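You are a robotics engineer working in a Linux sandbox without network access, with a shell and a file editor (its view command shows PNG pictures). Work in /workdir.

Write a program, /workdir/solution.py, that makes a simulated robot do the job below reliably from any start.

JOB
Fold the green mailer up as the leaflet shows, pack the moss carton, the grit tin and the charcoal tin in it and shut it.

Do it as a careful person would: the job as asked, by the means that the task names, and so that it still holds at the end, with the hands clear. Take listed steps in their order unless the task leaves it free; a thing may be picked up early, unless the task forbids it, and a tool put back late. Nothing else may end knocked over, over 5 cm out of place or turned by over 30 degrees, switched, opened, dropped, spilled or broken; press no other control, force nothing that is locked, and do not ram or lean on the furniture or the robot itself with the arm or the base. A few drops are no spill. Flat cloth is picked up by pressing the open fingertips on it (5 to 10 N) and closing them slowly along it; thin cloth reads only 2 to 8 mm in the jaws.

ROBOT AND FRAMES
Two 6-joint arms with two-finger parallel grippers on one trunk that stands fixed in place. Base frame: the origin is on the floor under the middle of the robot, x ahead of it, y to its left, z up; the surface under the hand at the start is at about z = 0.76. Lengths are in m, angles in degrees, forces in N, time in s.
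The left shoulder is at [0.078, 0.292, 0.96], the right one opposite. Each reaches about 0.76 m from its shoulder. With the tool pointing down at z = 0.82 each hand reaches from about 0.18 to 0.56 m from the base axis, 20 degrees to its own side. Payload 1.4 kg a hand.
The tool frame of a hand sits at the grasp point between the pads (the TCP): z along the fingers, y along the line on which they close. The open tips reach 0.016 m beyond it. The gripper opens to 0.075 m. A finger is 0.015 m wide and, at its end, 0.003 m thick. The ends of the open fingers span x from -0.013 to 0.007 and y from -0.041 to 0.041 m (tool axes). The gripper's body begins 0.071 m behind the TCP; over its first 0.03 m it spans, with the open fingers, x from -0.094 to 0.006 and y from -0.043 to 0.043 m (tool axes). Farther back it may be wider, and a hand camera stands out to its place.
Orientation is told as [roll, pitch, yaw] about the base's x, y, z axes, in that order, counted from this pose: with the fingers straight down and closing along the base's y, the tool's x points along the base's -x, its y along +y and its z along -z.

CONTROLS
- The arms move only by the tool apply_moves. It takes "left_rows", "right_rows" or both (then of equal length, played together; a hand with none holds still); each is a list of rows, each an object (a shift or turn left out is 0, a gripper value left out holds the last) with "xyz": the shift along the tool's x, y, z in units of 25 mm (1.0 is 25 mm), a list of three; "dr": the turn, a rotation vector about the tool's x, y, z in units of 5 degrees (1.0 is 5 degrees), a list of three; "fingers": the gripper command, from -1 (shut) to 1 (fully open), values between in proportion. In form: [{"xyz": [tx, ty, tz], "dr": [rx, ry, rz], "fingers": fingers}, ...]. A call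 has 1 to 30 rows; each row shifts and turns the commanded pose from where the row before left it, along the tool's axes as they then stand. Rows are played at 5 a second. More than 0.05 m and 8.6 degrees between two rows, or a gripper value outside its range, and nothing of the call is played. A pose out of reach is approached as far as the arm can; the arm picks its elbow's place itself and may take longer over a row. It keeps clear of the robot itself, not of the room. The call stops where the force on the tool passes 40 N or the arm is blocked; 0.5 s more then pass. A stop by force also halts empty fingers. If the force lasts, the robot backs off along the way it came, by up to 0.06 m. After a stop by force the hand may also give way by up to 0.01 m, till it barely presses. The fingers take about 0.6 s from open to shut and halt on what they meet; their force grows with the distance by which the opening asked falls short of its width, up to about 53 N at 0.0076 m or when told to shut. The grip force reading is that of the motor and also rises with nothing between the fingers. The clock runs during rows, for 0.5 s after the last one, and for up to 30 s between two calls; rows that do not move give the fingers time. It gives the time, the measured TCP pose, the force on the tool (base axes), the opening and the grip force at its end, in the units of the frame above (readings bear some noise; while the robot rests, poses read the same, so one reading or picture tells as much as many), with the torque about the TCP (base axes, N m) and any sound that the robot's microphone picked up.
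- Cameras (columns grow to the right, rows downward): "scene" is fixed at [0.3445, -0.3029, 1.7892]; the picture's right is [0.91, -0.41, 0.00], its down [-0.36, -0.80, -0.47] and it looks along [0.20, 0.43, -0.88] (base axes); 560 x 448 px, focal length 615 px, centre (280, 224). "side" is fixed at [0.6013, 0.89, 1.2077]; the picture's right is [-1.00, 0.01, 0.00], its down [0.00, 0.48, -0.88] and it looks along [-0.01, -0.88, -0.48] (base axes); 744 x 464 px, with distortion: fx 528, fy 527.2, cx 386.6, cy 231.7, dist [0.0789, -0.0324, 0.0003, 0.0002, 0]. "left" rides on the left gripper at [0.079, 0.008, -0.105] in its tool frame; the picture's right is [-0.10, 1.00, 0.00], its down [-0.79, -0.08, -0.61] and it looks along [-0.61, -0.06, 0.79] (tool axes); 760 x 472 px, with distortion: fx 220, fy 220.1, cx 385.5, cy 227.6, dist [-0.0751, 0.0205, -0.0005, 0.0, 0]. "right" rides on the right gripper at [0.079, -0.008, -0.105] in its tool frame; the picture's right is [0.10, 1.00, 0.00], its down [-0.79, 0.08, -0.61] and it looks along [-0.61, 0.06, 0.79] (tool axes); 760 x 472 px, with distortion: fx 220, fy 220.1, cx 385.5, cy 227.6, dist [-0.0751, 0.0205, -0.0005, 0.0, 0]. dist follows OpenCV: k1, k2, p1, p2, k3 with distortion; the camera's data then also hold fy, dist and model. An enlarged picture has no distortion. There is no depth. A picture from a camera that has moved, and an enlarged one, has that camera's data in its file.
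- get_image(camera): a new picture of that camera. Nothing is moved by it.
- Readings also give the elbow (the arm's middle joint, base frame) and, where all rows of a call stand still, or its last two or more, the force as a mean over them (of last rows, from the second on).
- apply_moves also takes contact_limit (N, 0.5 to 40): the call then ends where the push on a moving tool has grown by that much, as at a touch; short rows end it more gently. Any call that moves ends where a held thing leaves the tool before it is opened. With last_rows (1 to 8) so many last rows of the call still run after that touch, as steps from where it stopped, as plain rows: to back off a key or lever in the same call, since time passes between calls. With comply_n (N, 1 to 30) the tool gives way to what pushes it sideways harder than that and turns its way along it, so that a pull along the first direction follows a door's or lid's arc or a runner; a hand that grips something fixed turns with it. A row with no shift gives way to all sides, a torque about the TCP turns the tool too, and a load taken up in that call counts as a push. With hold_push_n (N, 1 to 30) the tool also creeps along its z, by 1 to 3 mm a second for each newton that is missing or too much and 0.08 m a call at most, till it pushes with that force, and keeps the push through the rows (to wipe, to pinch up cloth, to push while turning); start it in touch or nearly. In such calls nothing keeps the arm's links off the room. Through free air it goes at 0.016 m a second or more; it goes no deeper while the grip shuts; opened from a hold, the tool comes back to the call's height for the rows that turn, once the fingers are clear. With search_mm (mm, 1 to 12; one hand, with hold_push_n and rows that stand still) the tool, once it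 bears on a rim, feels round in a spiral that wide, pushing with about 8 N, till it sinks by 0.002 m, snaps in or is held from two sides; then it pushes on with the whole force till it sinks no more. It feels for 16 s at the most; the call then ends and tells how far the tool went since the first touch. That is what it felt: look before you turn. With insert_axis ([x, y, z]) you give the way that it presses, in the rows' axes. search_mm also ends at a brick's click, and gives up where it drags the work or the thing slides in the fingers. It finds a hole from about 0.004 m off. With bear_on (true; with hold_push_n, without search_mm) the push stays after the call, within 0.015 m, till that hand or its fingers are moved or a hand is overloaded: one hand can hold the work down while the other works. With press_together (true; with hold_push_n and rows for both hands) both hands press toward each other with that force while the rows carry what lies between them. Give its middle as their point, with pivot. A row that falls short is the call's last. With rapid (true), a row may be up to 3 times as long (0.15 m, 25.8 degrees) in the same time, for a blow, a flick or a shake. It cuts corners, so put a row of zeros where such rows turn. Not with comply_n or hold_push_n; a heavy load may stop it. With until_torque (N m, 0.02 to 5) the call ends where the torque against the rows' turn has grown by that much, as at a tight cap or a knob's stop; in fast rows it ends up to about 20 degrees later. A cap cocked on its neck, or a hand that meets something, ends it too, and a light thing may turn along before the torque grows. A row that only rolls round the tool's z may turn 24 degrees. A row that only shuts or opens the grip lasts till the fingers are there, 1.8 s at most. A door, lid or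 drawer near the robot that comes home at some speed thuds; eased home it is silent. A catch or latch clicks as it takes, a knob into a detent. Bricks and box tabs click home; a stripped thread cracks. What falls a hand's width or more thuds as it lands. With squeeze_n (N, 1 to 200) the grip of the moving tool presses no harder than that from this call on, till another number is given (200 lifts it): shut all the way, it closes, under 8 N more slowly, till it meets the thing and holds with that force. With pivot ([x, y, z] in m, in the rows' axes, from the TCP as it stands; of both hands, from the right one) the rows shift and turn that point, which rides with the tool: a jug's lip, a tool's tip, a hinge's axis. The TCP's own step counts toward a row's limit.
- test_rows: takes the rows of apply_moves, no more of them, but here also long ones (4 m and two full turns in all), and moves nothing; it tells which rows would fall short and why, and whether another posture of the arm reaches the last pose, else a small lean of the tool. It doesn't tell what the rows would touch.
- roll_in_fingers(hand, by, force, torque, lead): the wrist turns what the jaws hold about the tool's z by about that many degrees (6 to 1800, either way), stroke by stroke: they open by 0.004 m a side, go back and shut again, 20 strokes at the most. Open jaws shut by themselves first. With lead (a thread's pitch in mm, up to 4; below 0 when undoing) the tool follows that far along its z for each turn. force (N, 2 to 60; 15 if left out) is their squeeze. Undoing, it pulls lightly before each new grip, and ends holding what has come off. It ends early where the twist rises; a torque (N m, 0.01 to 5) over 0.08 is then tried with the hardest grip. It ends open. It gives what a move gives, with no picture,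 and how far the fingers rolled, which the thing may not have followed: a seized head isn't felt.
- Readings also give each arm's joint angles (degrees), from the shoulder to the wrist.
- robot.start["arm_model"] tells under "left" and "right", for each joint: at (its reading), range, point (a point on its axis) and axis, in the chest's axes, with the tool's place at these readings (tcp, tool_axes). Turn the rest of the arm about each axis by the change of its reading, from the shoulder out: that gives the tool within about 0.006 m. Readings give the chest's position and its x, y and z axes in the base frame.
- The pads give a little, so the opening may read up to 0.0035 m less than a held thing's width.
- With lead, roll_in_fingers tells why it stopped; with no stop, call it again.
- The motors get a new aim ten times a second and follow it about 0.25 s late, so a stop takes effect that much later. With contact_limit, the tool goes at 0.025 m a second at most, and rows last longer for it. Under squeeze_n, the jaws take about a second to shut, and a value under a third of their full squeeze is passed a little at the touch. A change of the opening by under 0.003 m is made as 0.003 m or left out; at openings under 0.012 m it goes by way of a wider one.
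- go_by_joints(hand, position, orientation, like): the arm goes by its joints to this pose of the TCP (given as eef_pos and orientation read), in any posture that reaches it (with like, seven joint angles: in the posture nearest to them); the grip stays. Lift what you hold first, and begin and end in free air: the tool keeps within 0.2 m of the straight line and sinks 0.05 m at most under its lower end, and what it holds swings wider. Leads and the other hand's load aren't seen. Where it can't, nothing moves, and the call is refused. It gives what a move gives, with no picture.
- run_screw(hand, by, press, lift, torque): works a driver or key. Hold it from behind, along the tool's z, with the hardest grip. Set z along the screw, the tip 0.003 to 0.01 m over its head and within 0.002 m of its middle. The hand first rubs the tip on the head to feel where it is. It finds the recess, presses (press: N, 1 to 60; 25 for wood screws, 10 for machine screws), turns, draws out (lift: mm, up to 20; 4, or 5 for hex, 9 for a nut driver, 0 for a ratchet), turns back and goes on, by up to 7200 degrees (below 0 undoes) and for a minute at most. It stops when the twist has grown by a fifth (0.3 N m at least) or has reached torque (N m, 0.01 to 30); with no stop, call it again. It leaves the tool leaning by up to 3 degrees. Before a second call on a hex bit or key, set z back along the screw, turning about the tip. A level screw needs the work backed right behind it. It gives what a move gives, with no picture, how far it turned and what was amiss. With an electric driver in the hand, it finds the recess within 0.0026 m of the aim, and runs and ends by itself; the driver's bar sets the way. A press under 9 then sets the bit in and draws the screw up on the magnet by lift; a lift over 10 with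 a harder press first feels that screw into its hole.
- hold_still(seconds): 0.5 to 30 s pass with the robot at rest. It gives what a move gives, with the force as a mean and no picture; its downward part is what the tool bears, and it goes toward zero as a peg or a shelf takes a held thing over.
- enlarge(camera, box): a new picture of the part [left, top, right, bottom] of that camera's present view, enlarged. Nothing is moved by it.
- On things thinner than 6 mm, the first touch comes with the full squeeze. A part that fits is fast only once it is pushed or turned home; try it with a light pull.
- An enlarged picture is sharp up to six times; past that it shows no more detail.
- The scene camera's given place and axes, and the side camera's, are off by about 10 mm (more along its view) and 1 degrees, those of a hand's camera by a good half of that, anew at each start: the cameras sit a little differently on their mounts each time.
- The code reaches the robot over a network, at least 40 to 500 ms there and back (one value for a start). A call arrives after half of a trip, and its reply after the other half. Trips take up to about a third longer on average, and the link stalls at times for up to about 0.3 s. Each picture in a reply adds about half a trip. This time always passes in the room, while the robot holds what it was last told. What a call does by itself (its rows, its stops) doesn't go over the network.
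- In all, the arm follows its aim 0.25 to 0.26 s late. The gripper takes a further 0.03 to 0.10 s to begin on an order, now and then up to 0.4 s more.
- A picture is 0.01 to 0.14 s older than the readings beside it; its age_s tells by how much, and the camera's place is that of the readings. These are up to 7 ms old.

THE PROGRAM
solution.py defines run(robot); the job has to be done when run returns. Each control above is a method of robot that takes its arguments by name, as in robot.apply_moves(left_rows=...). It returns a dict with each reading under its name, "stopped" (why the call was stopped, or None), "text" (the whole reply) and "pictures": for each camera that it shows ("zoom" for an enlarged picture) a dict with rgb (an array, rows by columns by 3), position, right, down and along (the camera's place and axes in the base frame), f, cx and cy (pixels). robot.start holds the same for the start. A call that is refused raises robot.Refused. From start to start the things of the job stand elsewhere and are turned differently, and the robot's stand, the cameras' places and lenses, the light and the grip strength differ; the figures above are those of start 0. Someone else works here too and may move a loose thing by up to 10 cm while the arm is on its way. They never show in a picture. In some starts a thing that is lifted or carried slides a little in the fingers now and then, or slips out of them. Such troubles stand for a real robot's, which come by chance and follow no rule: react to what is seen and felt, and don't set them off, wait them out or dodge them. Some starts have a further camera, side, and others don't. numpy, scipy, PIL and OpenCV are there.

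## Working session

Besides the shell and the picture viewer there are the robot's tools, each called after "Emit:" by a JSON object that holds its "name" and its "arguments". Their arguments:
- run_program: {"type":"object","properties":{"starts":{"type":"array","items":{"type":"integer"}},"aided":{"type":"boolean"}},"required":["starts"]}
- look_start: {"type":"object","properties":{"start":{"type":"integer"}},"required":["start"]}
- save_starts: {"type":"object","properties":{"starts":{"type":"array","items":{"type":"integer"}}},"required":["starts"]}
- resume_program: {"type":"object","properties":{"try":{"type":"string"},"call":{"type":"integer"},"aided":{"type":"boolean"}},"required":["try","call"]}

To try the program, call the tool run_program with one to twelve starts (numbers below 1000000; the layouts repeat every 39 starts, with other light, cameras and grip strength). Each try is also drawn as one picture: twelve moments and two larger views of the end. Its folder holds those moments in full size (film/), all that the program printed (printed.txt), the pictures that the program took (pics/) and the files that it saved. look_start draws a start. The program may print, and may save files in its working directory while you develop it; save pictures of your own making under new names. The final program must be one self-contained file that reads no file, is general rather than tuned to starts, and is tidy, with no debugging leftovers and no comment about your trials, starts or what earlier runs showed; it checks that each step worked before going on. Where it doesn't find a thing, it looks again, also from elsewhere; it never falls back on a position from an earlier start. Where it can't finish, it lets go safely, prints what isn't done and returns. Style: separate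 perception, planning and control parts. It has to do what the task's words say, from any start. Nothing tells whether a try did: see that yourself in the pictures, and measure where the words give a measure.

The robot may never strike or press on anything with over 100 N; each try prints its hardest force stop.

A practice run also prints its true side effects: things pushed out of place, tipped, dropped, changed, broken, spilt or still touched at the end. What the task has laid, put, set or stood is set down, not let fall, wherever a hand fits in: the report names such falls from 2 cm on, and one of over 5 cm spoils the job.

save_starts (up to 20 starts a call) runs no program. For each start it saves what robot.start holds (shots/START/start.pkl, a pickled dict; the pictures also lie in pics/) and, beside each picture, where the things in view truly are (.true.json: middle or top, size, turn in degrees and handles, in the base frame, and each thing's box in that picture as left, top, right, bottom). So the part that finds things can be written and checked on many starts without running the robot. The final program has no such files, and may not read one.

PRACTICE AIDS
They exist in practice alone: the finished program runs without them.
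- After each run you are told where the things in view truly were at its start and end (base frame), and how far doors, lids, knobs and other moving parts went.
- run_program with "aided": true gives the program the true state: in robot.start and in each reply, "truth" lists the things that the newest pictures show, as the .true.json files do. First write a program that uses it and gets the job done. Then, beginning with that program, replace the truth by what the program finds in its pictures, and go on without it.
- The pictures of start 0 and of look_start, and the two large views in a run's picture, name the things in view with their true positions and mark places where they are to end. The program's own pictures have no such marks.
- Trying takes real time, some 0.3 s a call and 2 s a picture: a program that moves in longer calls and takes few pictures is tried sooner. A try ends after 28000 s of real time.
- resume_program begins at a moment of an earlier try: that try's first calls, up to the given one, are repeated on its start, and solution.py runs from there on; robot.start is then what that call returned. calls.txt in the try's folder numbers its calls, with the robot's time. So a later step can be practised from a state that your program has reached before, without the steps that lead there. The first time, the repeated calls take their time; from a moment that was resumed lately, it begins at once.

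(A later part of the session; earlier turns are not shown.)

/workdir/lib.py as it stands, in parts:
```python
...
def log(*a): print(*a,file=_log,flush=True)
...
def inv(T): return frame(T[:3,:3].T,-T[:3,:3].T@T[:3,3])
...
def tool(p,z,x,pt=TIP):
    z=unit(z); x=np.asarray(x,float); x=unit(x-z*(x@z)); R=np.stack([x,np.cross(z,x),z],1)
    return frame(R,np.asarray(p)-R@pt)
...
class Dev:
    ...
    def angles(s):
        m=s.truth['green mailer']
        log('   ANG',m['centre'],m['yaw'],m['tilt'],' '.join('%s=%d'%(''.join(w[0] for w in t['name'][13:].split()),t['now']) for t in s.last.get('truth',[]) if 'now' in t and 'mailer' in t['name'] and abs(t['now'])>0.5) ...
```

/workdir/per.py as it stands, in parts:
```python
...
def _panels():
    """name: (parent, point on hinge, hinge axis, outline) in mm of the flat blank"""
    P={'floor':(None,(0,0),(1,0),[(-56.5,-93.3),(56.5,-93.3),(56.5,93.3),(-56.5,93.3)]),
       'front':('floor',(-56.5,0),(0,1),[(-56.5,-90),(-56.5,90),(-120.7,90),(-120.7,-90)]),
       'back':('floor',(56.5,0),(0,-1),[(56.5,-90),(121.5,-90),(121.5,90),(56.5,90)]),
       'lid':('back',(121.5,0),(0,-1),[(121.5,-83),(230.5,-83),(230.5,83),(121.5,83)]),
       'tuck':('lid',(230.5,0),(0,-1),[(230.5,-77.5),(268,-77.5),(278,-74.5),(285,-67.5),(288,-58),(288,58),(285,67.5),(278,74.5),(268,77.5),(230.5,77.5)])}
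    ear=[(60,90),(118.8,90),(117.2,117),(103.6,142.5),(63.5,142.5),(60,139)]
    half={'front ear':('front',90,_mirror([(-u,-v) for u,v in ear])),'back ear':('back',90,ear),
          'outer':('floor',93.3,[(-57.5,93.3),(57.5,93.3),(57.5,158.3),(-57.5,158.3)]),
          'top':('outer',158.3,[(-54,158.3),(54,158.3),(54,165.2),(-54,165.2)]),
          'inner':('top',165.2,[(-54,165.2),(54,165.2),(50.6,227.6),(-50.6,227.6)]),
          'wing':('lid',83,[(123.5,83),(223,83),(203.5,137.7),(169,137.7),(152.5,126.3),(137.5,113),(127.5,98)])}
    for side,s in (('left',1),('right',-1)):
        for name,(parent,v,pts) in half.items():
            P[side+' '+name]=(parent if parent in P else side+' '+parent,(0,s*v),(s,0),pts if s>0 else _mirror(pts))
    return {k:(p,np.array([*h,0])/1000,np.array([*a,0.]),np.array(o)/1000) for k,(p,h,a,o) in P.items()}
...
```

```bash
mkdir -p /workdir/src && cd /workdir && mkdir -p old && mv t[0-9]*.py old/ && cat > src/a_geo.py <<'E'
"""Fold the green mailer, pack the three goods in it and shut it.

Parts: geometry and models, perception, planning, control, and the job itself.
Lengths are in metres and angles in degrees. The mailer's own frame has its origin under the
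middle of its floor, with u (x) toward the lid, v (y) to the left and z up.
"""
import itertools

import cv2
import numpy as np
from scipy.optimize import least_squares

# ======================================================================================
# Geometry and models
# ======================================================================================

SIDE = {'left': 1, 'right': -1}
OTHER = {'left': 'right', 'right': 'left'}
X, Y, Z = np.eye(3)
TABLE = 0.72


class Trouble(Exception):
    """A step could not be done."""


def mm(*values):
    return np.array(values, float) / 1000


def norm(v):
    return np.linalg.norm(v, axis=-1)


def unit(v):
    v = np.asarray(v, float)
    return v / np.maximum(norm(v), 1e-12)[..., None]


def sind(angle):
    return np.sin(np.radians(angle))


def cosd(angle):
    return np.cos(np.radians(angle))


def turn(axis, angle):
    """Rotation matrices about one axis, for an angle or an array of angles."""
    cross = np.cross(np.eye(3), unit(axis))
    angle = np.asarray(angle, float)[..., None, None]
    return np.eye(3) + sind(angle) * cross + (1 - cosd(angle)) * (cross @ cross)


def frame(rotation=np.eye(3), place=np.zeros(3)):
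    rotation, place = np.asarray(rotation), np.asarray(place)
    pose = np.zeros(np.broadcast_shapes(rotation.shape[:-2], place.shape[:-1]) + (4, 4))
    pose[..., :3, :3], pose[..., :3, 3], pose[..., 3, 3] = rotation, place, 1
    return pose


def rotate(rotation, vector):
    return (rotation[..., :3, :3] @ np.asarray(vector, float)[..., None])[..., 0]


def carry(pose, point):
    return rotate(pose, point) + pose[..., :3, 3]


def inverse(pose):
    back = np.swapaxes(pose[..., :3, :3], -1, -2)
    return frame(back, -rotate(back, pose[..., :3, 3]))


def hinge(point, axis, angle):
    """The motion that turns about a line."""
    rotation = turn(axis, angle)
    return frame(rotation, point - rotate(rotation, point))


def motion(shift_and_turn):
    """A pose from a shift and a rotation vector in degrees."""
    spin = np.asarray(shift_and_turn[3:], float)
    return frame(cv2.Rodrigues(np.radians(spin))[0], shift_and_turn[:3])


def difference(start, end):
    """The shift and rotation vector that lead from one pose to another, in the first's axes."""
    step = inverse(start) @ end
    return np.r_[step[:3, 3], np.degrees(cv2.Rodrigues(step[:3, :3].copy())[0].ravel())]


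def blend(start, end, share):
    return start @ motion(difference(start, end) * share)


def on_table(x, y, yaw):
    return frame(turn(Z, yaw), [x, y, TABLE])


def yaw_of(pose):
    return np.degrees(np.arctan2(pose[1, 0], pose[0, 0]))


def wrap(angle, period=360):
    return (angle + period / 2) % period - period / 2


def beads(start, end, radius, count):
    """A row of spheres (x, y, z, radius) in metres, from millimetres."""
    return np.c_[np.linspace(start, end, count), np.full(count, radius)] / 1000


TIP = mm(0, 0, 16)
WIDE = 0.075
FINGER_BALLS = np.array([
    (-4, 1.5, 14.5, 1.7), (4, 1.5, 14.5, 1.7), (4, 2, 6, 2.3), (-4, 2, 6, 2.3), (-12, 2, 6, 2.3),
    (3, 3, -4, 3.3), (-8, 3, -4, 3.3), (-19, 3, -4, 3.3), (1, 4, -16, 5), (-13, 4, -16, 5),
    (-27, 4, -16, 5), (-1, 6, -30, 7.5), (-19, 6, -30, 7.5), (-37, 6, -30, 7.5), (-3, 10, -45, 10),
    (-20, 10, -45, 10), (-37, 10, -45, 10), (-54, 10, -47, 10), (-4, 12, -59, 11),
    (-24, 12, -59, 11), (-44, 12, -59, 11), (-65, 12, -58, 11), (-85, 12, -61, 10)]) / 1000
HAND_BALLS = np.vstack([
    *[beads([-82, y, -74], [-7, y, -74], 16, 4) for y in (-27, 0, 27)],
    beads([-44, 0, -140], [-44, 0, -95], 30, 3), beads([-83, 0, -97], [-83, 0, -97], 17, 1),
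    beads([-10, 0, -122], [60, 0, -122], 9, 6), beads([85, 0, -121], [85, 0, -121], 21, 1)])
FINGERS = 2 * len(FINGER_BALLS)
GRIPPER = FINGERS + len(HAND_BALLS)


def gripper_balls(opening):
    """Spheres that fill the gripper, in the tool frame; the fingers come first."""
    finger = FINGER_BALLS + [0, opening / 2, 0, 0]
    return np.vstack([finger, finger * [1, -1, 1, 1], HAND_BALLS])


class Arm:
    """Kinematics of one arm, with the errors of its readings once they are measured."""

    LOW = np.array([-148, -88, 2, -88, 2, -118.])
    HIGH = np.array([173, 118, 175, 88, 178, 118.])
    DRAWN_AT = np.array([0, 0, 90, 90, 90, 0.])
    DOWN = np.diag([-1., 1, -1])
    STIFFNESS = np.radians([80, 80, 80, 10, 10, 10])  # N m per degree, seen by the readings
    SAG = np.array([0.06, 0.06, 0.08, 0.3, 0.3, 0.3])  # degrees per N m, not seen by them
    MASSES = ((1, mm(80, 0, 1100), 1.4), (2, mm(200, 0, 1284), 1.0), (3, mm(360, 0, 1250), 0.47),
              (4, mm(325, 0, 1200), 0.4), (5, mm(315, 0, 1120), 0.7))
    LINK_BALLS = (
        (4, beads([325, 0, 1210], [325, 0, 1190], 32, 2)),
        (3, np.r_[beads([360, 0, 1275], [375, 0, 1240], 32, 2),
                  beads([375, 0, 1210], [400, 0, 1210], 38, 2)]),
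        (2, np.r_[beads([325, -12, 1284], [325, 12, 1284], 36, 2),
                  beads([290, 0, 1284], [160, 0, 1284], 36, 4),
                  beads([120, 0, 1280], [80, 0, 1224], 45, 2)]),
        (1, beads([80, 0, 1224], [80, 0, 1066], 42, 4)))

    def __init__(self, hand):
        self.side = side = SIDE[hand]
        self.across = mm(0, 300 * side, 0)
        self.pivots = self.across + mm([60, 0, 919], [80, 0, 960], [80, 0, 1224], [325, 0, 1284],
                                       [325, 0, 1210], [325, 0, 1210])
        self.axes = np.array([-side * Z, Y, Y, Y, side * X, side * Z])
        self.flange = frame(self.DOWN, self.across + mm(281, 0, 1043.7))
        self.offsets = np.zeros(6)
        self.base = np.eye(4)
        self.mount = np.eye(4)

    def links(self, joints):
        poses, pose = [], np.eye(4)
        for i in range(6):
            pose = pose @ hinge(self.pivots[i], self.axes[i], joints[..., i] - self.DRAWN_AT[i])
            poses.append(pose)
        return np.stack(poses, -3)

    def forward(self, joints):
        return self.links(joints)[..., 5, :, :] @ self.flange

    def solve(self, pose):
        """Joint angles of the ideal arm for tool poses; NaN where they are out of reach."""
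        wrist = carry(pose, mm(-44, 0, -166.3)) - self.across - mm(60, 0, 960)
        heading = np.degrees(np.arctan2(wrist[..., 1], wrist[..., 0]))
        rotation = turn(Z, -heading) @ pose[..., :3, :3]
        pitch = np.degrees(np.arctan2(-rotation[..., 0, 2], -rotation[..., 2, 2]))
        roll = np.degrees(np.arcsin(np.clip(rotation[..., 1, 2], -1, 1)))
        rest = turn(X, -roll) @ turn(Y, -pitch) @ rotation @ self.DOWN
        spin = np.degrees(np.arctan2(rest[..., 1, 0], rest[..., 0, 0]))
        out = norm(wrist[..., :2]) - 0.02 + 0.074 * sind(pitch)
        up = wrist[..., 2] + 0.074 * cosd(pitch)
        upper, fore = 0.264, np.hypot(0.245, 0.06)
        cosine = (out ** 2 + up ** 2 - upper ** 2 - fore ** 2) / (2 * upper * fore)
        bend = np.arccos(np.where(abs(cosine) <= 1, cosine, np.nan))
        shoulder = np.degrees(np.arctan2(out, up)
                              - np.arctan2(fore * np.sin(bend), upper + fore * np.cos(bend)))
        elbow = np.degrees(bend + np.arctan2(0.06, 0.245))
        return np.stack([-self.side * heading, shoulder, elbow, 180 + pitch - shoulder - elbow,
                         90 + self.side * roll, self.side * spin], -1)

    def torques(self, joints, force=np.zeros(3), point=TIP):
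        """Joint torques of the arm's weight, and of a force on a point of the tool."""
        links = self.links(joints)
        pivots, axes = carry(links, self.pivots), rotate(links, self.axes)

        def moments(place, load):
            return (np.cross(place[..., None, :] - pivots, load[..., None, :]) * axes).sum(-1)

        weight = sum(moments(carry(links[..., i, :, :], centre + self.across), -9.81 * mass * Z)
                     * (np.arange(6) <= i) for i, centre, mass in self.MASSES)
        return weight, moments(carry(links[..., 5, :, :] @ self.flange, point), np.asarray(force))

    def true_joints(self, read_pose, force=np.zeros(3)):
        joints = self.solve(read_pose)
        return joints + self.offsets + self.SAG * sum(self.torques(joints, force))

    def true_pose(self, read_pose, force=np.zeros(3)):
        return self.base @ self.forward(self.true_joints(read_pose, force))

    def joints_at(self, pose):
        return self.solve(inverse(self.base) @ pose)

    def motor_aim(self, pose, push=np.zeros(3), point=TIP):
        """The motors' aim that rests the tool at a true pose while it pushes with a force."""
        joints = self.joints_at(pose)
        weight, load = self.torques(joints, push, point)
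        return joints - self.offsets - self.SAG * (weight - load) + load / self.STIFFNESS

    def leeway(self, aim):
        """Degrees left to the nearest joint limit or to the stretched elbow."""
        room = np.minimum(aim - self.LOW, self.HIGH - aim).min(-1)
        return np.nan_to_num(np.minimum(room, (aim[..., 2] - 20) / 2), nan=-90)

    def balls(self, joints, opening):
        """Centres and radii of the spheres that fill gripper and arm."""
        links = self.base @ self.links(joints)
        parts = [(links[..., 5, :, :] @ self.flange, gripper_balls(opening))]
        parts += [(links[..., i, :, :], balls + [*self.across, 0]) for i, balls in self.LINK_BALLS]
        centres = [balls[:, :3] @ np.swapaxes(pose[..., :3, :3], -1, -2) + pose[..., None, :3, 3]
                   for pose, balls in parts]
        return np.concatenate(centres, -2), np.concatenate([balls[:, 3] for _, balls in parts])


CARD = 0.003


class Panel:
    """A flat piece of the mailer: its parent, hinge and outline as they lie in the blank."""

    def __init__(self, parent, point, axis, outline):
        self.parent = parent
        self.point, self.axis = mm(*point, 0), np.array([*axis, 0.])
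        self.outline = np.c_[mm(*outline), np.zeros(len(outline))]
        self.normals = np.cross(unit(np.roll(self.outline, -1, 0) - self.outline), Z)
        self.reach = (self.outline * self.normals).sum(1)

    def outside(self, points):
        """How far points, given in the panel's frame, lie beyond its outline."""
        return (points @ self.normals.T - self.reach).max(-1)


def mailer_panels():
    def band(u0, u1, v):
        return [(u0, -v), (u1, -v), (u1, v), (u0, v)]

    def strip(v0, v1, u0, u1):
        return [(-u0, v0), (u0, v0), (u1, v1), (-u1, v1)]

    tuck = [(230.5, 77.5), (268, 77.5), (278, 74.5), (285, 67.5), (288, 58)]
    ear = [(60, 90), (118.8, 90), (117.2, 117), (103.6, 142.5), (63.5, 142.5), (60, 139)]
    wing = [(123.5, 83), (223, 83), (203.5, 137.7), (169, 137.7), (152.5, 126.3), (137.5, 113),
            (127.5, 98)]
    panels = {
        'floor': Panel(None, (0, 0), (1, 0), band(-56.5, 56.5, 93.3)),
        'front': Panel('floor', (-56.5, 0), (0, 1), band(-120.7, -56.5, 90)),
        'back': Panel('floor', (56.5, 0), (0, -1), band(56.5, 121.5, 90)),
        'lid': Panel('back', (121.5, 0), (0, -1), band(121.5, 230.5, 83)),
        'tuck': Panel('lid', (230.5, 0), (0, -1), [(u, -v) for u, v in tuck] + tuck[::-1])}
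    paired = {
        'front ear': ('front', 90, [(-u, v) for u, v in ear[::-1]]),
        'back ear': ('back', 90, ear),
        'outer': ('floor', 93.3, strip(93.3, 158.3, 57.5, 57.5)),
        'top': ('outer', 158.3, strip(158.3, 165.2, 54, 54)),
        'inner': ('top', 165.2, strip(165.2, 227.6, 54, 50.6)),
        'wing': ('lid', 83, wing)}
    for hand, side in SIDE.items():
        for name, (parent, v, outline) in paired.items():
            panels[f'{hand} {name}'] = Panel(
                f'{hand} {parent}' if parent in paired else parent, (0, side * v), (side, 0),
                [(u, side * w) for u, w in outline[::side]])
    return panels


PANELS = mailer_panels()


class Mailer:
    """The mailer's pose and the angles of its creases (0 is flat)."""

    def __init__(self, pose, angles=None):
        self.pose = pose
        self.angles = dict.fromkeys(list(PANELS)[1:], 0.) | (angles or {})
        self.frames = {'floor': pose @ frame(place=CARD / 2 * Z)}
        for name, angle in self.angles.items():
            panel = PANELS[name]
            self.frames[name] = self.frames[panel.parent] @ hinge(panel.point, panel.axis, angle)

    def folded(self, angles):
        return Mailer(self.pose, self.angles | angles)

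    def moved(self, pose):
        return Mailer(pose, self.angles)

    def at(self, u, v, z=0, panel=None):
        """A place in millimetres of the mailer's frame, or of a panel as it lay in the blank."""
        return carry(self.frames[panel] if panel else self.pose, mm(u, v, z))

    def along(self, direction):
        return rotate(self.pose, direction)
E
cat > src/b_per.py <<'E'


# ======================================================================================
# Perception
# ======================================================================================

def sample(image, pixels):
    """Bilinear samples at a two-dimensional array of pixels."""
    pixels = pixels.astype(np.float32)
    return cv2.remap(image, pixels[..., 0], pixels[..., 1], cv2.INTER_LINEAR,
                     borderMode=cv2.BORDER_REPLICATE)


class View:
    """A picture with its camera's pose, and the spheres of the arms that may hide things in it."""

    def __init__(self, picture):
        self.rgb = cv2.GaussianBlur(picture['rgb'].astype(np.float32), (0, 0), 0.7)
        self.focal = np.array([picture['f'], picture.get('fy', picture['f'])])
        self.centre = np.array([picture['cx'], picture['cy']]) - 0.5
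        self.lens = np.asarray(picture.get('dist', np.zeros(5)), float)
        left, _, right = np.linalg.svd(np.stack([picture[k] for k in ('right', 'down', 'along')], 1))
        self.pose = frame(left @ right, picture['position'])
        self.blockers = np.zeros((0, 3)), np.zeros(0)
        red, green, blue = np.moveaxis(self.rgb, 2, 0)
        self.excess = green - red
        self.greenness = np.log((green + 8) / (red + 8))
        self.light = np.log(self.rgb.max(2) + 60)

    def pixels(self, points, pose=None):
        pose = self.pose if pose is None else pose
        local = (points - pose[:3, 3]) @ pose[:3, :3]
        ray = np.clip(local[..., :2] / np.maximum(local[..., 2:], 1e-3), -4, 4)
        x, y, square = ray[..., :1], ray[..., 1:], (ray ** 2).sum(-1, keepdims=True)
        k1, k2, p1, p2, k3 = self.lens
        skew = np.concatenate([2 * p1 * x * y + p2 * (square + 2 * x * x),
                               2 * p2 * x * y + p1 * (square + 2 * y * y)], -1)
        bent = ray * (1 + square * (k1 + square * (k2 + square * k3))) + skew
        return bent * self.focal + self.centre

    def framed(self, pixels, border=4):
        size = np.array(self.rgb.shape[1::-1])
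        return ((pixels > border) & (pixels < size - 1 - border)).all(-1)

    def sees(self, points, pose=None):
        """Which points lie in the picture with no arm in front of them."""
        pose = self.pose if pose is None else pose
        rays = points - pose[:3, 3]
        centres, radii = self.blockers[0] - pose[:3, 3], self.blockers[1]
        along = unit(rays) @ centres.T
        beside = np.sqrt(np.maximum((centres ** 2).sum(1) - along ** 2, 0))
        hidden = (beside < radii + 0.004) & (along > 0.045) & (along < norm(rays)[..., None])
        return self.framed(self.pixels(points, pose)) & ~hidden.any(-1)

    def from_above(self, xs, ys, height=TABLE):
        """The picture laid on a level plane (rows along x), and where that is in the picture."""
        grid = np.stack([*np.meshgrid(xs, ys, indexing='ij'), np.full((len(xs), len(ys)), height)], -1)
        pixels = self.pixels(grid)
        return sample(self.rgb, pixels), self.framed(pixels, 1)


def seek_steps(strength, offsets, radius):
    """The offset and strength of the likeliest step on each of several profiles."""
    peaks = (strength >= np.roll(strength, 1, 1)) & (strength >= np.roll(strength, -1, 1))
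    peaks[:, [0, -1]] = False
    score = peaks * strength * np.exp(-(offsets / radius) ** 2)
    rows, best = np.arange(len(score)), np.clip(score.argmax(1), 1, len(offsets) - 2)
    before, at, after = (strength[rows, best + k] for k in (-1, 0, 1))
    fine = np.clip((before - after) / (2 * (before - 2 * at + after) - 1e-9), -1, 1)
    return offsets[best] + fine * (offsets[1] - offsets[0]), np.where(score.max(1) > 0, at, 0)


class Profiles:
    """Lines across edges in a picture, running from the inside out."""

    def __init__(self, view, pose, points, tangents, outward, radius):
        self.middle = view.pixels(points, pose)
        along = unit(view.pixels(points + 1e-3 * tangents, pose) - self.middle)
        out = view.pixels(points + 1e-3 * outward, pose) - self.middle
        normal = along[:, ::-1] * [-1, 1]
        self.normal = normal * np.where((normal * out).sum(1) < 0, -1, 1)[:, None]
        self.offsets = np.arange(-radius - 1, radius + 1.1, 0.5)
        self.radius = radius

    def read(self, image, shift):
        steps = (self.offsets + shift)[None, :, None]
        return sample(image, self.middle[:, None] + self.normal[:, None] * steps)

    def fall(self, image):
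        return self.read(image, -1) - self.read(image, 1)

    def best(self, strength):
        """Pixels of the likeliest steps, and their strength."""
        offset, height = seek_steps(strength, self.offsets, self.radius)
        return self.middle + self.normal * offset[:, None], height


def align(match, spread, radii, start=None):
    """Fit parameters with Gaussian priors to edges that are sought ever closer to the model.

    match(x, radius) finds the edges and returns a function that gives the model's distances
    from them in pixels. Returns the parameters, their information matrix and the distances.
    """
    spread = np.asarray(spread, float)
    x = np.zeros(len(spread)) if start is None else start
    for radius in radii:
        distances = match(x, radius)
        misses = distances(x)
        slopes = np.stack([distances(x + step) - misses for step in np.diag(spread * 1e-3)], 1) * 1e3
        scale, change = max(0.8, radius / 5), np.zeros(len(x))
        for _ in range(8):
            weights = 1 / (1 + ((misses + slopes @ change) / scale) ** 2) / (2 * scale) ** 2
            information = slopes.T @ (slopes * weights[:, None]) + np.eye(len(x))
            change = -np.linalg.solve(information, slopes.T @ (weights * misses) + x / spread)
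        x = x + change * spread
    return x, information / np.outer(spread, spread), distances(x)


class Edges:
    """Points along the outlines of the mailer's panels, as they lie in the blank."""

    def __init__(self, spacing=0.006):
        rows = []
        for index, (name, panel) in enumerate(PANELS.items()):
            for start, end, normal in zip(panel.outline, np.roll(panel.outline, -1, 0), panel.normals):
                count = max(1, round(norm(end - start) / spacing))
                for share in (np.arange(count) + 0.5) / count:
                    point = start + (end - start) * share
                    notch = name == 'front' and abs(point[1]) < 0.014 and point[0] < -0.1
                    tab = abs(point[1]) > 0.225 and 0.015 < abs(point[0]) < 0.044
                    joined = any(other.outside(point + 0.0006 * normal) < 0 for other in PANELS.values())
                    if not (notch or tab):
                        rows.append((index, joined, *point, *normal))
        for u, side, (v, way) in itertools.product((-36, -29.5, -23, 23, 29.5, 36), (1, -1),
                                                   ((84.3, 1), (88.9, -1))):
            rows.append((0, False, *mm(u, side * v, 0), 0, side * way, 0))
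        rows = np.array(rows, float)
        self.panel, self.cut = rows[:, 0].astype(int), rows[:, 1] == 0
        self.points, self.normals = rows[:, 2:5], rows[:, 5:]

    def placed(self, mailer, eye):
        """Places, tangents and outward normals on the faces that are turned to the eye."""
        frames = np.array(list(mailer.frames.values()))[self.panel]
        points, faces = carry(frames, self.points), frames[:, :3, 2]
        normals = rotate(frames, self.normals)
        lift = np.sign(((eye - points) * faces).sum(1))[:, None] * faces * CARD / 2
        return points + lift, np.cross(faces, normals), normals


EDGES = Edges()


def card_border(view, profiles):
    """Where green card gives way to something else."""
    inside, beyond = profiles.read(view.greenness, -2.5), profiles.read(view.greenness, 1)
    fits = (inside > 0.2) & (beyond < 0.25)
    if profiles.radius > 6:
        fits &= profiles.read(view.greenness, 5) < 0.15
    pixels, strength = profiles.best(profiles.fall(view.excess) * fits)
    return pixels, (strength > 8) & view.framed(pixels)


def camera_from_blank(view, blank, spread, radii=(36, 24, 14, 8, 5, 3, 3)):
    """The camera's pose that a picture of the flat blank gives, its information and the fit."""
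    points, tangents, normals = (a[EDGES.cut] for a in EDGES.placed(blank, view.pose[:3, 3]))

    def match(x, radius):
        pose = view.pose @ motion(x)
        profiles = Profiles(view, pose, points, tangents, normals, radius)
        pixels, found = card_border(view, profiles)
        found &= view.sees(points, pose)
        return lambda y: ((view.pixels(points[found], view.pose @ motion(y)) - pixels[found])
                          * profiles.normal[found]).sum(1)

    x, information, misses = align(match, spread, radii)
    pose = view.pose @ motion(x)
    return pose, information, (abs(misses) < 1.2).sum() / max(60, view.sees(points, pose).sum())


def green_from_above(view, xs, ys):
    """A map of the table: 1 where it is green, -1 where it is wood, 0 where that is not seen."""
    rgb, framed = view.from_above(xs, ys)
    greenness = np.log((rgb[..., 1] + 8) / (rgb[..., 0] + 8))
    green = (greenness > 0.22) & (rgb[..., 1] > rgb[..., 2])
    return (framed * (1.0 * green - (greenness < -0.15))).astype(np.float32)


def find_blank(views):
    """The flat blank's rough pose by its outline, and the share of it that is seen as green."""
    cell, half = 0.005, 62
    xs, ys = np.arange(-0.15, 1.0, cell), np.arange(-0.55, 0.8, cell)
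    table = np.clip(sum(green_from_above(view, xs, ys) for view in views), -1, 1)
    best = (-np.inf, None)
    for yaw in range(-180, 180, 3):
        shape = np.zeros((2 * half + 1,) * 2, np.uint8)
        for panel in PANELS.values():
            corners = rotate(turn(Z, yaw), panel.outline)[:, 1::-1] / cell + half
            cv2.fillConvexPoly(shape, np.round(corners * 16).astype(np.int32), 1, shift=4)
        template = 2.0 * shape - cv2.dilate(shape, np.ones((7, 7), np.uint8))
        scores = cv2.matchTemplate(table, template.astype(np.float32), cv2.TM_CCORR)
        i, j = np.unravel_index(scores.argmax(), scores.shape)
        best = max(best, (scores[i, j] / shape.sum(), (xs[i + half], ys[j + half], yaw)))
    return Mailer(on_table(*best[1])), best[0]


def finger_edges(opening):
    """Points, tangents and outward normals along the fingers' outline as the hand camera sees it."""
    corners = mm([8.8, 18.45, -45], [8.3, 6.4, -15.5], [7.8, 1.8, 12.1], [5.7, 0, 14.4],
                 [-6, 0, 14.4], [-29.2, 0, -17])
    rows = []
    for side in (1, -1):
        line = (corners + [0, opening / 2, 0]) * [1, side, 1]
        for i, (count, out) in enumerate(((12, side * Y), (10, side * Y), (2, Z + X), (4, -side * Y),
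                                          (8, -side * Y))):
            rows += [(*(line[i] + (line[i + 1] - line[i]) * k / (count + 1)),
                      *unit(line[i + 1] - line[i]), *out) for k in range(1, count + 1)]
    return np.split(np.array(rows), 3, 1)


MOUNT_SPREAD = np.r_[[0.006] * 3, [0.7] * 3]


def mount_from_fingers(views, seat):
    """The hand camera's shift from its nominal seat, by the open fingers in its pictures."""
    points, tangents, normals = finger_edges(WIDE)

    def match(x, radius):
        found = []
        for view in views:
            profiles = Profiles(view, seat @ motion(x), points, tangents, normals, radius)
            dark = profiles.read(view.light, -2) < np.log(60 + 85)
            pixels, strength = profiles.best(-profiles.fall(view.light) * dark)
            found.append((pixels, profiles.normal * (strength > 0.1)[:, None]))
        return lambda y: np.concatenate([
            ((views[0].pixels(points, seat @ motion(y)) - pixels) * normal).sum(1)
            for pixels, normal in found])

    x, information, _ = align(match, MOUNT_SPREAD, (20, 14, 9, 6, 4, 3, 2))
    return x, information / len(views)


def whitener(information, repeatability):
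    return np.linalg.cholesky(np.linalg.inv(np.linalg.inv(information) + np.diag(repeatability) ** 2)).T


def calibrate(arms, sightings, mounts, seats, blank):
    """Set the arms' joint offsets, base and camera mount, and return the blank's pose.

    A sighting is (hand, tool pose as read, camera pose as seen against the blank, information).
    """
    spread = np.r_[[2.5] * 6, [0.007] * 3, [0.4] * 3, MOUNT_SPREAD]
    spread = np.r_[spread, spread, 0.05, 0.05, 10]
    weights = [whitener(s[3], [0.0007] * 3 + [0.15] * 3) for s in sightings]
    mount_weights = {h: whitener(m[1], [0.0005] * 3 + [0.1] * 3) for h, m in mounts.items()}

    def adopt(x):
        for hand, part in zip(arms, x[:36].reshape(2, 18)):
            foot = frame(place=arms[hand].pivots[0])
            arms[hand].offsets = part[:6]
            arms[hand].base = foot @ motion(part[6:12]) @ inverse(foot)
            arms[hand].mount = seats[hand] @ motion(part[12:])
        return blank.pose @ frame(turn(Z, x[38]), [x[36], x[37], 0])

    def misses(scaled):
        x = scaled * spread
        shift = adopt(x) @ inverse(blank.pose)
        rows = [scaled]
        for hand, part in zip(arms, x[:36].reshape(2, 18)):
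            rows.append(mount_weights[hand] @ (part[12:] - mounts[hand][0]))
            mine = [i for i, sighting in enumerate(sightings) if sighting[0] == hand]
            cameras = arms[hand].true_pose(np.array([sightings[i][1] for i in mine])) @ arms[hand].mount
            rows += [weights[i] @ difference(shift @ sightings[i][2], camera)
                     for i, camera in zip(mine, cameras)]
        return np.concatenate(rows)

    fit = least_squares(misses, np.zeros(len(spread)), loss='soft_l1', f_scale=2, max_nfev=25)
    return Mailer(adopt(fit.x * spread)), np.sqrt(np.mean(fit.fun ** 2))
E
cat > t1.py <<'E'
exec(open('src/a_geo.py').read()+open('src/b_per.py').read())
import pickle,time
np.set_printoptions(suppress=True,linewidth=200)
def rd(r,h):
    a=r[h+'_orientation']; return frame(turn(Z,a[2])@turn(Y,a[1])@turn(X,a[0])@Arm.DOWN,r[h+'_eef_pos'])
for st in (9,22,4):
    tr,out=pickle.load(open(f'runs/017_start{st}/cal.pkl','rb')); m=tr['green mailer']
    t=time.time(); blank,sc=find_blank([View(out[0]['pic'])]); print(st,m['centre'],m['yaw']+90,blank.pose[:2,3],yaw_of(blank.pose),sc,time.time()-t)
    arms={h:Arm(h) for h in SIDE}; S=[];seats={};mounts={}
    for h in SIDE:
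        for o in [o for o in out if o['h']==h and o['kind']=='view']:
            v=View(o['pic']); T=rd(o['r'],h); seats[h]=inverse(T)@v.pose; v.blockers=arms[h].balls(arms[h].solve(T),0)
            p,I,q=camera_from_blank(v,blank,[.02]*3+[3]*3); S.append((h,T,p,I,q))
        mounts[h]=mount_from_fingers([View(o['pic']) for o in out if o['h']==h and o['kind']=='fingers'][:1],seats[h]); print(np.round(mounts[h][0]*[1e3,1e3,1e3,1,1,1],1))
    print(np.round([s[4] for s in S],2),time.time()-t)
    for n in (16,5):
        b,rms=calibrate(arms,S[:n]+S[16:16+n],mounts,seats,blank); sh=b.pose@inverse(blank.pose)
        E=np.array([carry(sh@s[2]@inverse(arms[s[0]].mount),TIP)-carry(arms[s[0]].true_pose(s[1]),TIP) for s in S])*1000
        print(n,'rms %.2f'%rms,np.round(b.pose[:2,3],4),round(yaw_of(b.pose),1),'tip err',np.round(np.sqrt((E**2).mean(0)),2),np.round(abs(E).max(0),1),'%.1f'%(time.time()-t))
        for h in SIDE: print('   ',np.round(arms[h].offsets,1),np.round(difference(seats[h],arms[h].mount)*[1e3,1e3,1e3,1,1,1],1))
E
python3 t1.py
```

```text
9 [0.448, 0.122, 0.721] -1.0 [0.45 0.12] 0.0 1.0742366793055278 0.2905426025390625
[-2.1  3.8 -4.2  0.1  0.   0. ]
[ 0.5 -2.7  2.1 -0.2  0.3  0.7]
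[0.77 0.87 0.97 0.95 0.98 0.85 0.81 0.89 0.77 0.75 0.99 0.94 0.73 0.95 0.82 1.   0.86 0.82 0.88 0.76 0.85 0.88 0.97 0.83 0.76 0.98 0.83 0.91 0.86 0.97 0.96 0.76] 1.726118564605713
16 rms 0.58 [0.4578 0.113 ] -2.5 tip err [0.63 0.66 0.37] [1.5 1.6 0.9] 3.2
    [ 1.  -0.5 -0.7 -3.3 -0.3  1.8] [-1.8  5.1 -4.5  0.5 -0.  -0. ]
    [-0.8 -0.7 -0.2  0.   1.3  0.7] [-0.7 -3.   2.8 -0.3  0.7  0.7]
5 rms 0.43 [0.4575 0.1137] -2.3 tip err [0.86 0.82 0.46] [2.3 2.3 1.3] 5.0
    [ 0.8 -0.9 -0.3 -3.4 -0.3  1.8] [-1.8  4.4 -3.8  0.4 -0.1  0. ]
    [-0.9 -0.9 -0.3  0.2  1.3  0.4] [-0.3 -3.   2.1 -0.2  0.7  0.7]
22 [0.377, 0.072, 0.721] -4.0 [0.38 0.07] -6.000000000000001 1.1125774845030993 0.283588171005249
[-2.4  3.1  2.7 -0.4 -0.1  0. ]
[ 7.2  1.   6.5 -0.3  0.3  0.3]
[0.75 0.98 0.85 0.9  0.94 0.96 0.86 0.87 0.87 0.92 0.99 0.93 0.93 0.94 0.86 0.99 0.8  0.89 0.99 0.96 0.82 0.82 0.91 0.95 0.97 0.91 0.88 0.83 0.78 0.93 0.86 0.87] 1.7051689624786377
16 rms 0.68 [0.3837 0.0774] -3.7 tip err [0.87 0.85 0.33] [2.6 1.9 0.7] 3.5
    [-0.8 -0.8  0.1 -1.2  0.1 -2.9] [-1.7  2.6  3.9 -0.7 -0.4  0. ]
    [ 0.5 -0.6 -0.5 -2.6 -0.7  1. ] [ 6.8  0.9  6.5 -0.7  0.3  0.3]
5 rms 0.58 [0.3832 0.077 ] -3.5 tip err [1.   0.97 0.51] [2.2 2.3 1.6] 5.0
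    [-0.7 -1.1  0.1 -1.2  0.2 -2.6] [-1.6  2.9  3.3 -0.6 -0.4  0. ]
    [ 0.4 -0.8 -0.7 -2.2 -0.5  0.9] [ 6.7  1.   5.8 -0.7  0.4  0.3]
4 [0.412, 0.052, 0.721] 29.0 [0.405 0.045] 29.999999999999996 1.133694127079575 0.2733321189880371
[ 1.6 -2.3 -0.7 -0.3 -0.1 -0.1]
[ 3.2 -2.9  7.1  0.2  0.1 -0.2]
[0.77 0.95 0.91 0.87 0.94 0.78 0.87 0.92 0.8  0.87 0.97 0.85 0.88 0.94 0.82 0.8  0.9  0.76 0.95 0.76 0.88 0.8  0.85 0.91 0.9  0.98 0.77 0.99 0.75 0.9  0.92 0.85] 1.639357566833496
16 rms 0.90 [0.4185 0.0543] 29.6 tip err [0.88 1.05 1.04] [2.9 4.2 5. ] 3.0
    [-0.8 -0.1  0.4 -1.6 -0.4  0.6] [ 3.1 -2.6  0.2 -0.4 -0.8 -0.2]
    [ 0.5 -0.1 -0.4 -3.2 -0.7 -4.3] [ 2.1 -2.5  6.5  0.2  0.4 -0.2]
5 rms 0.87 [0.4169 0.0583] 29.9 tip err [0.96 1.18 1.63] [2.1 3.2 4. ] 4.2
    [-1.  -2.5  1.3 -1.1  0.   0.6] [ 3.3 -2.4 -0.3 -0.3 -0.8 -0.2]
    [ 1.   0.4 -1.3 -2.7 -0.1 -4.4] [ 2.4 -2.5  6.6  0.2  0.5 -0.2]
```

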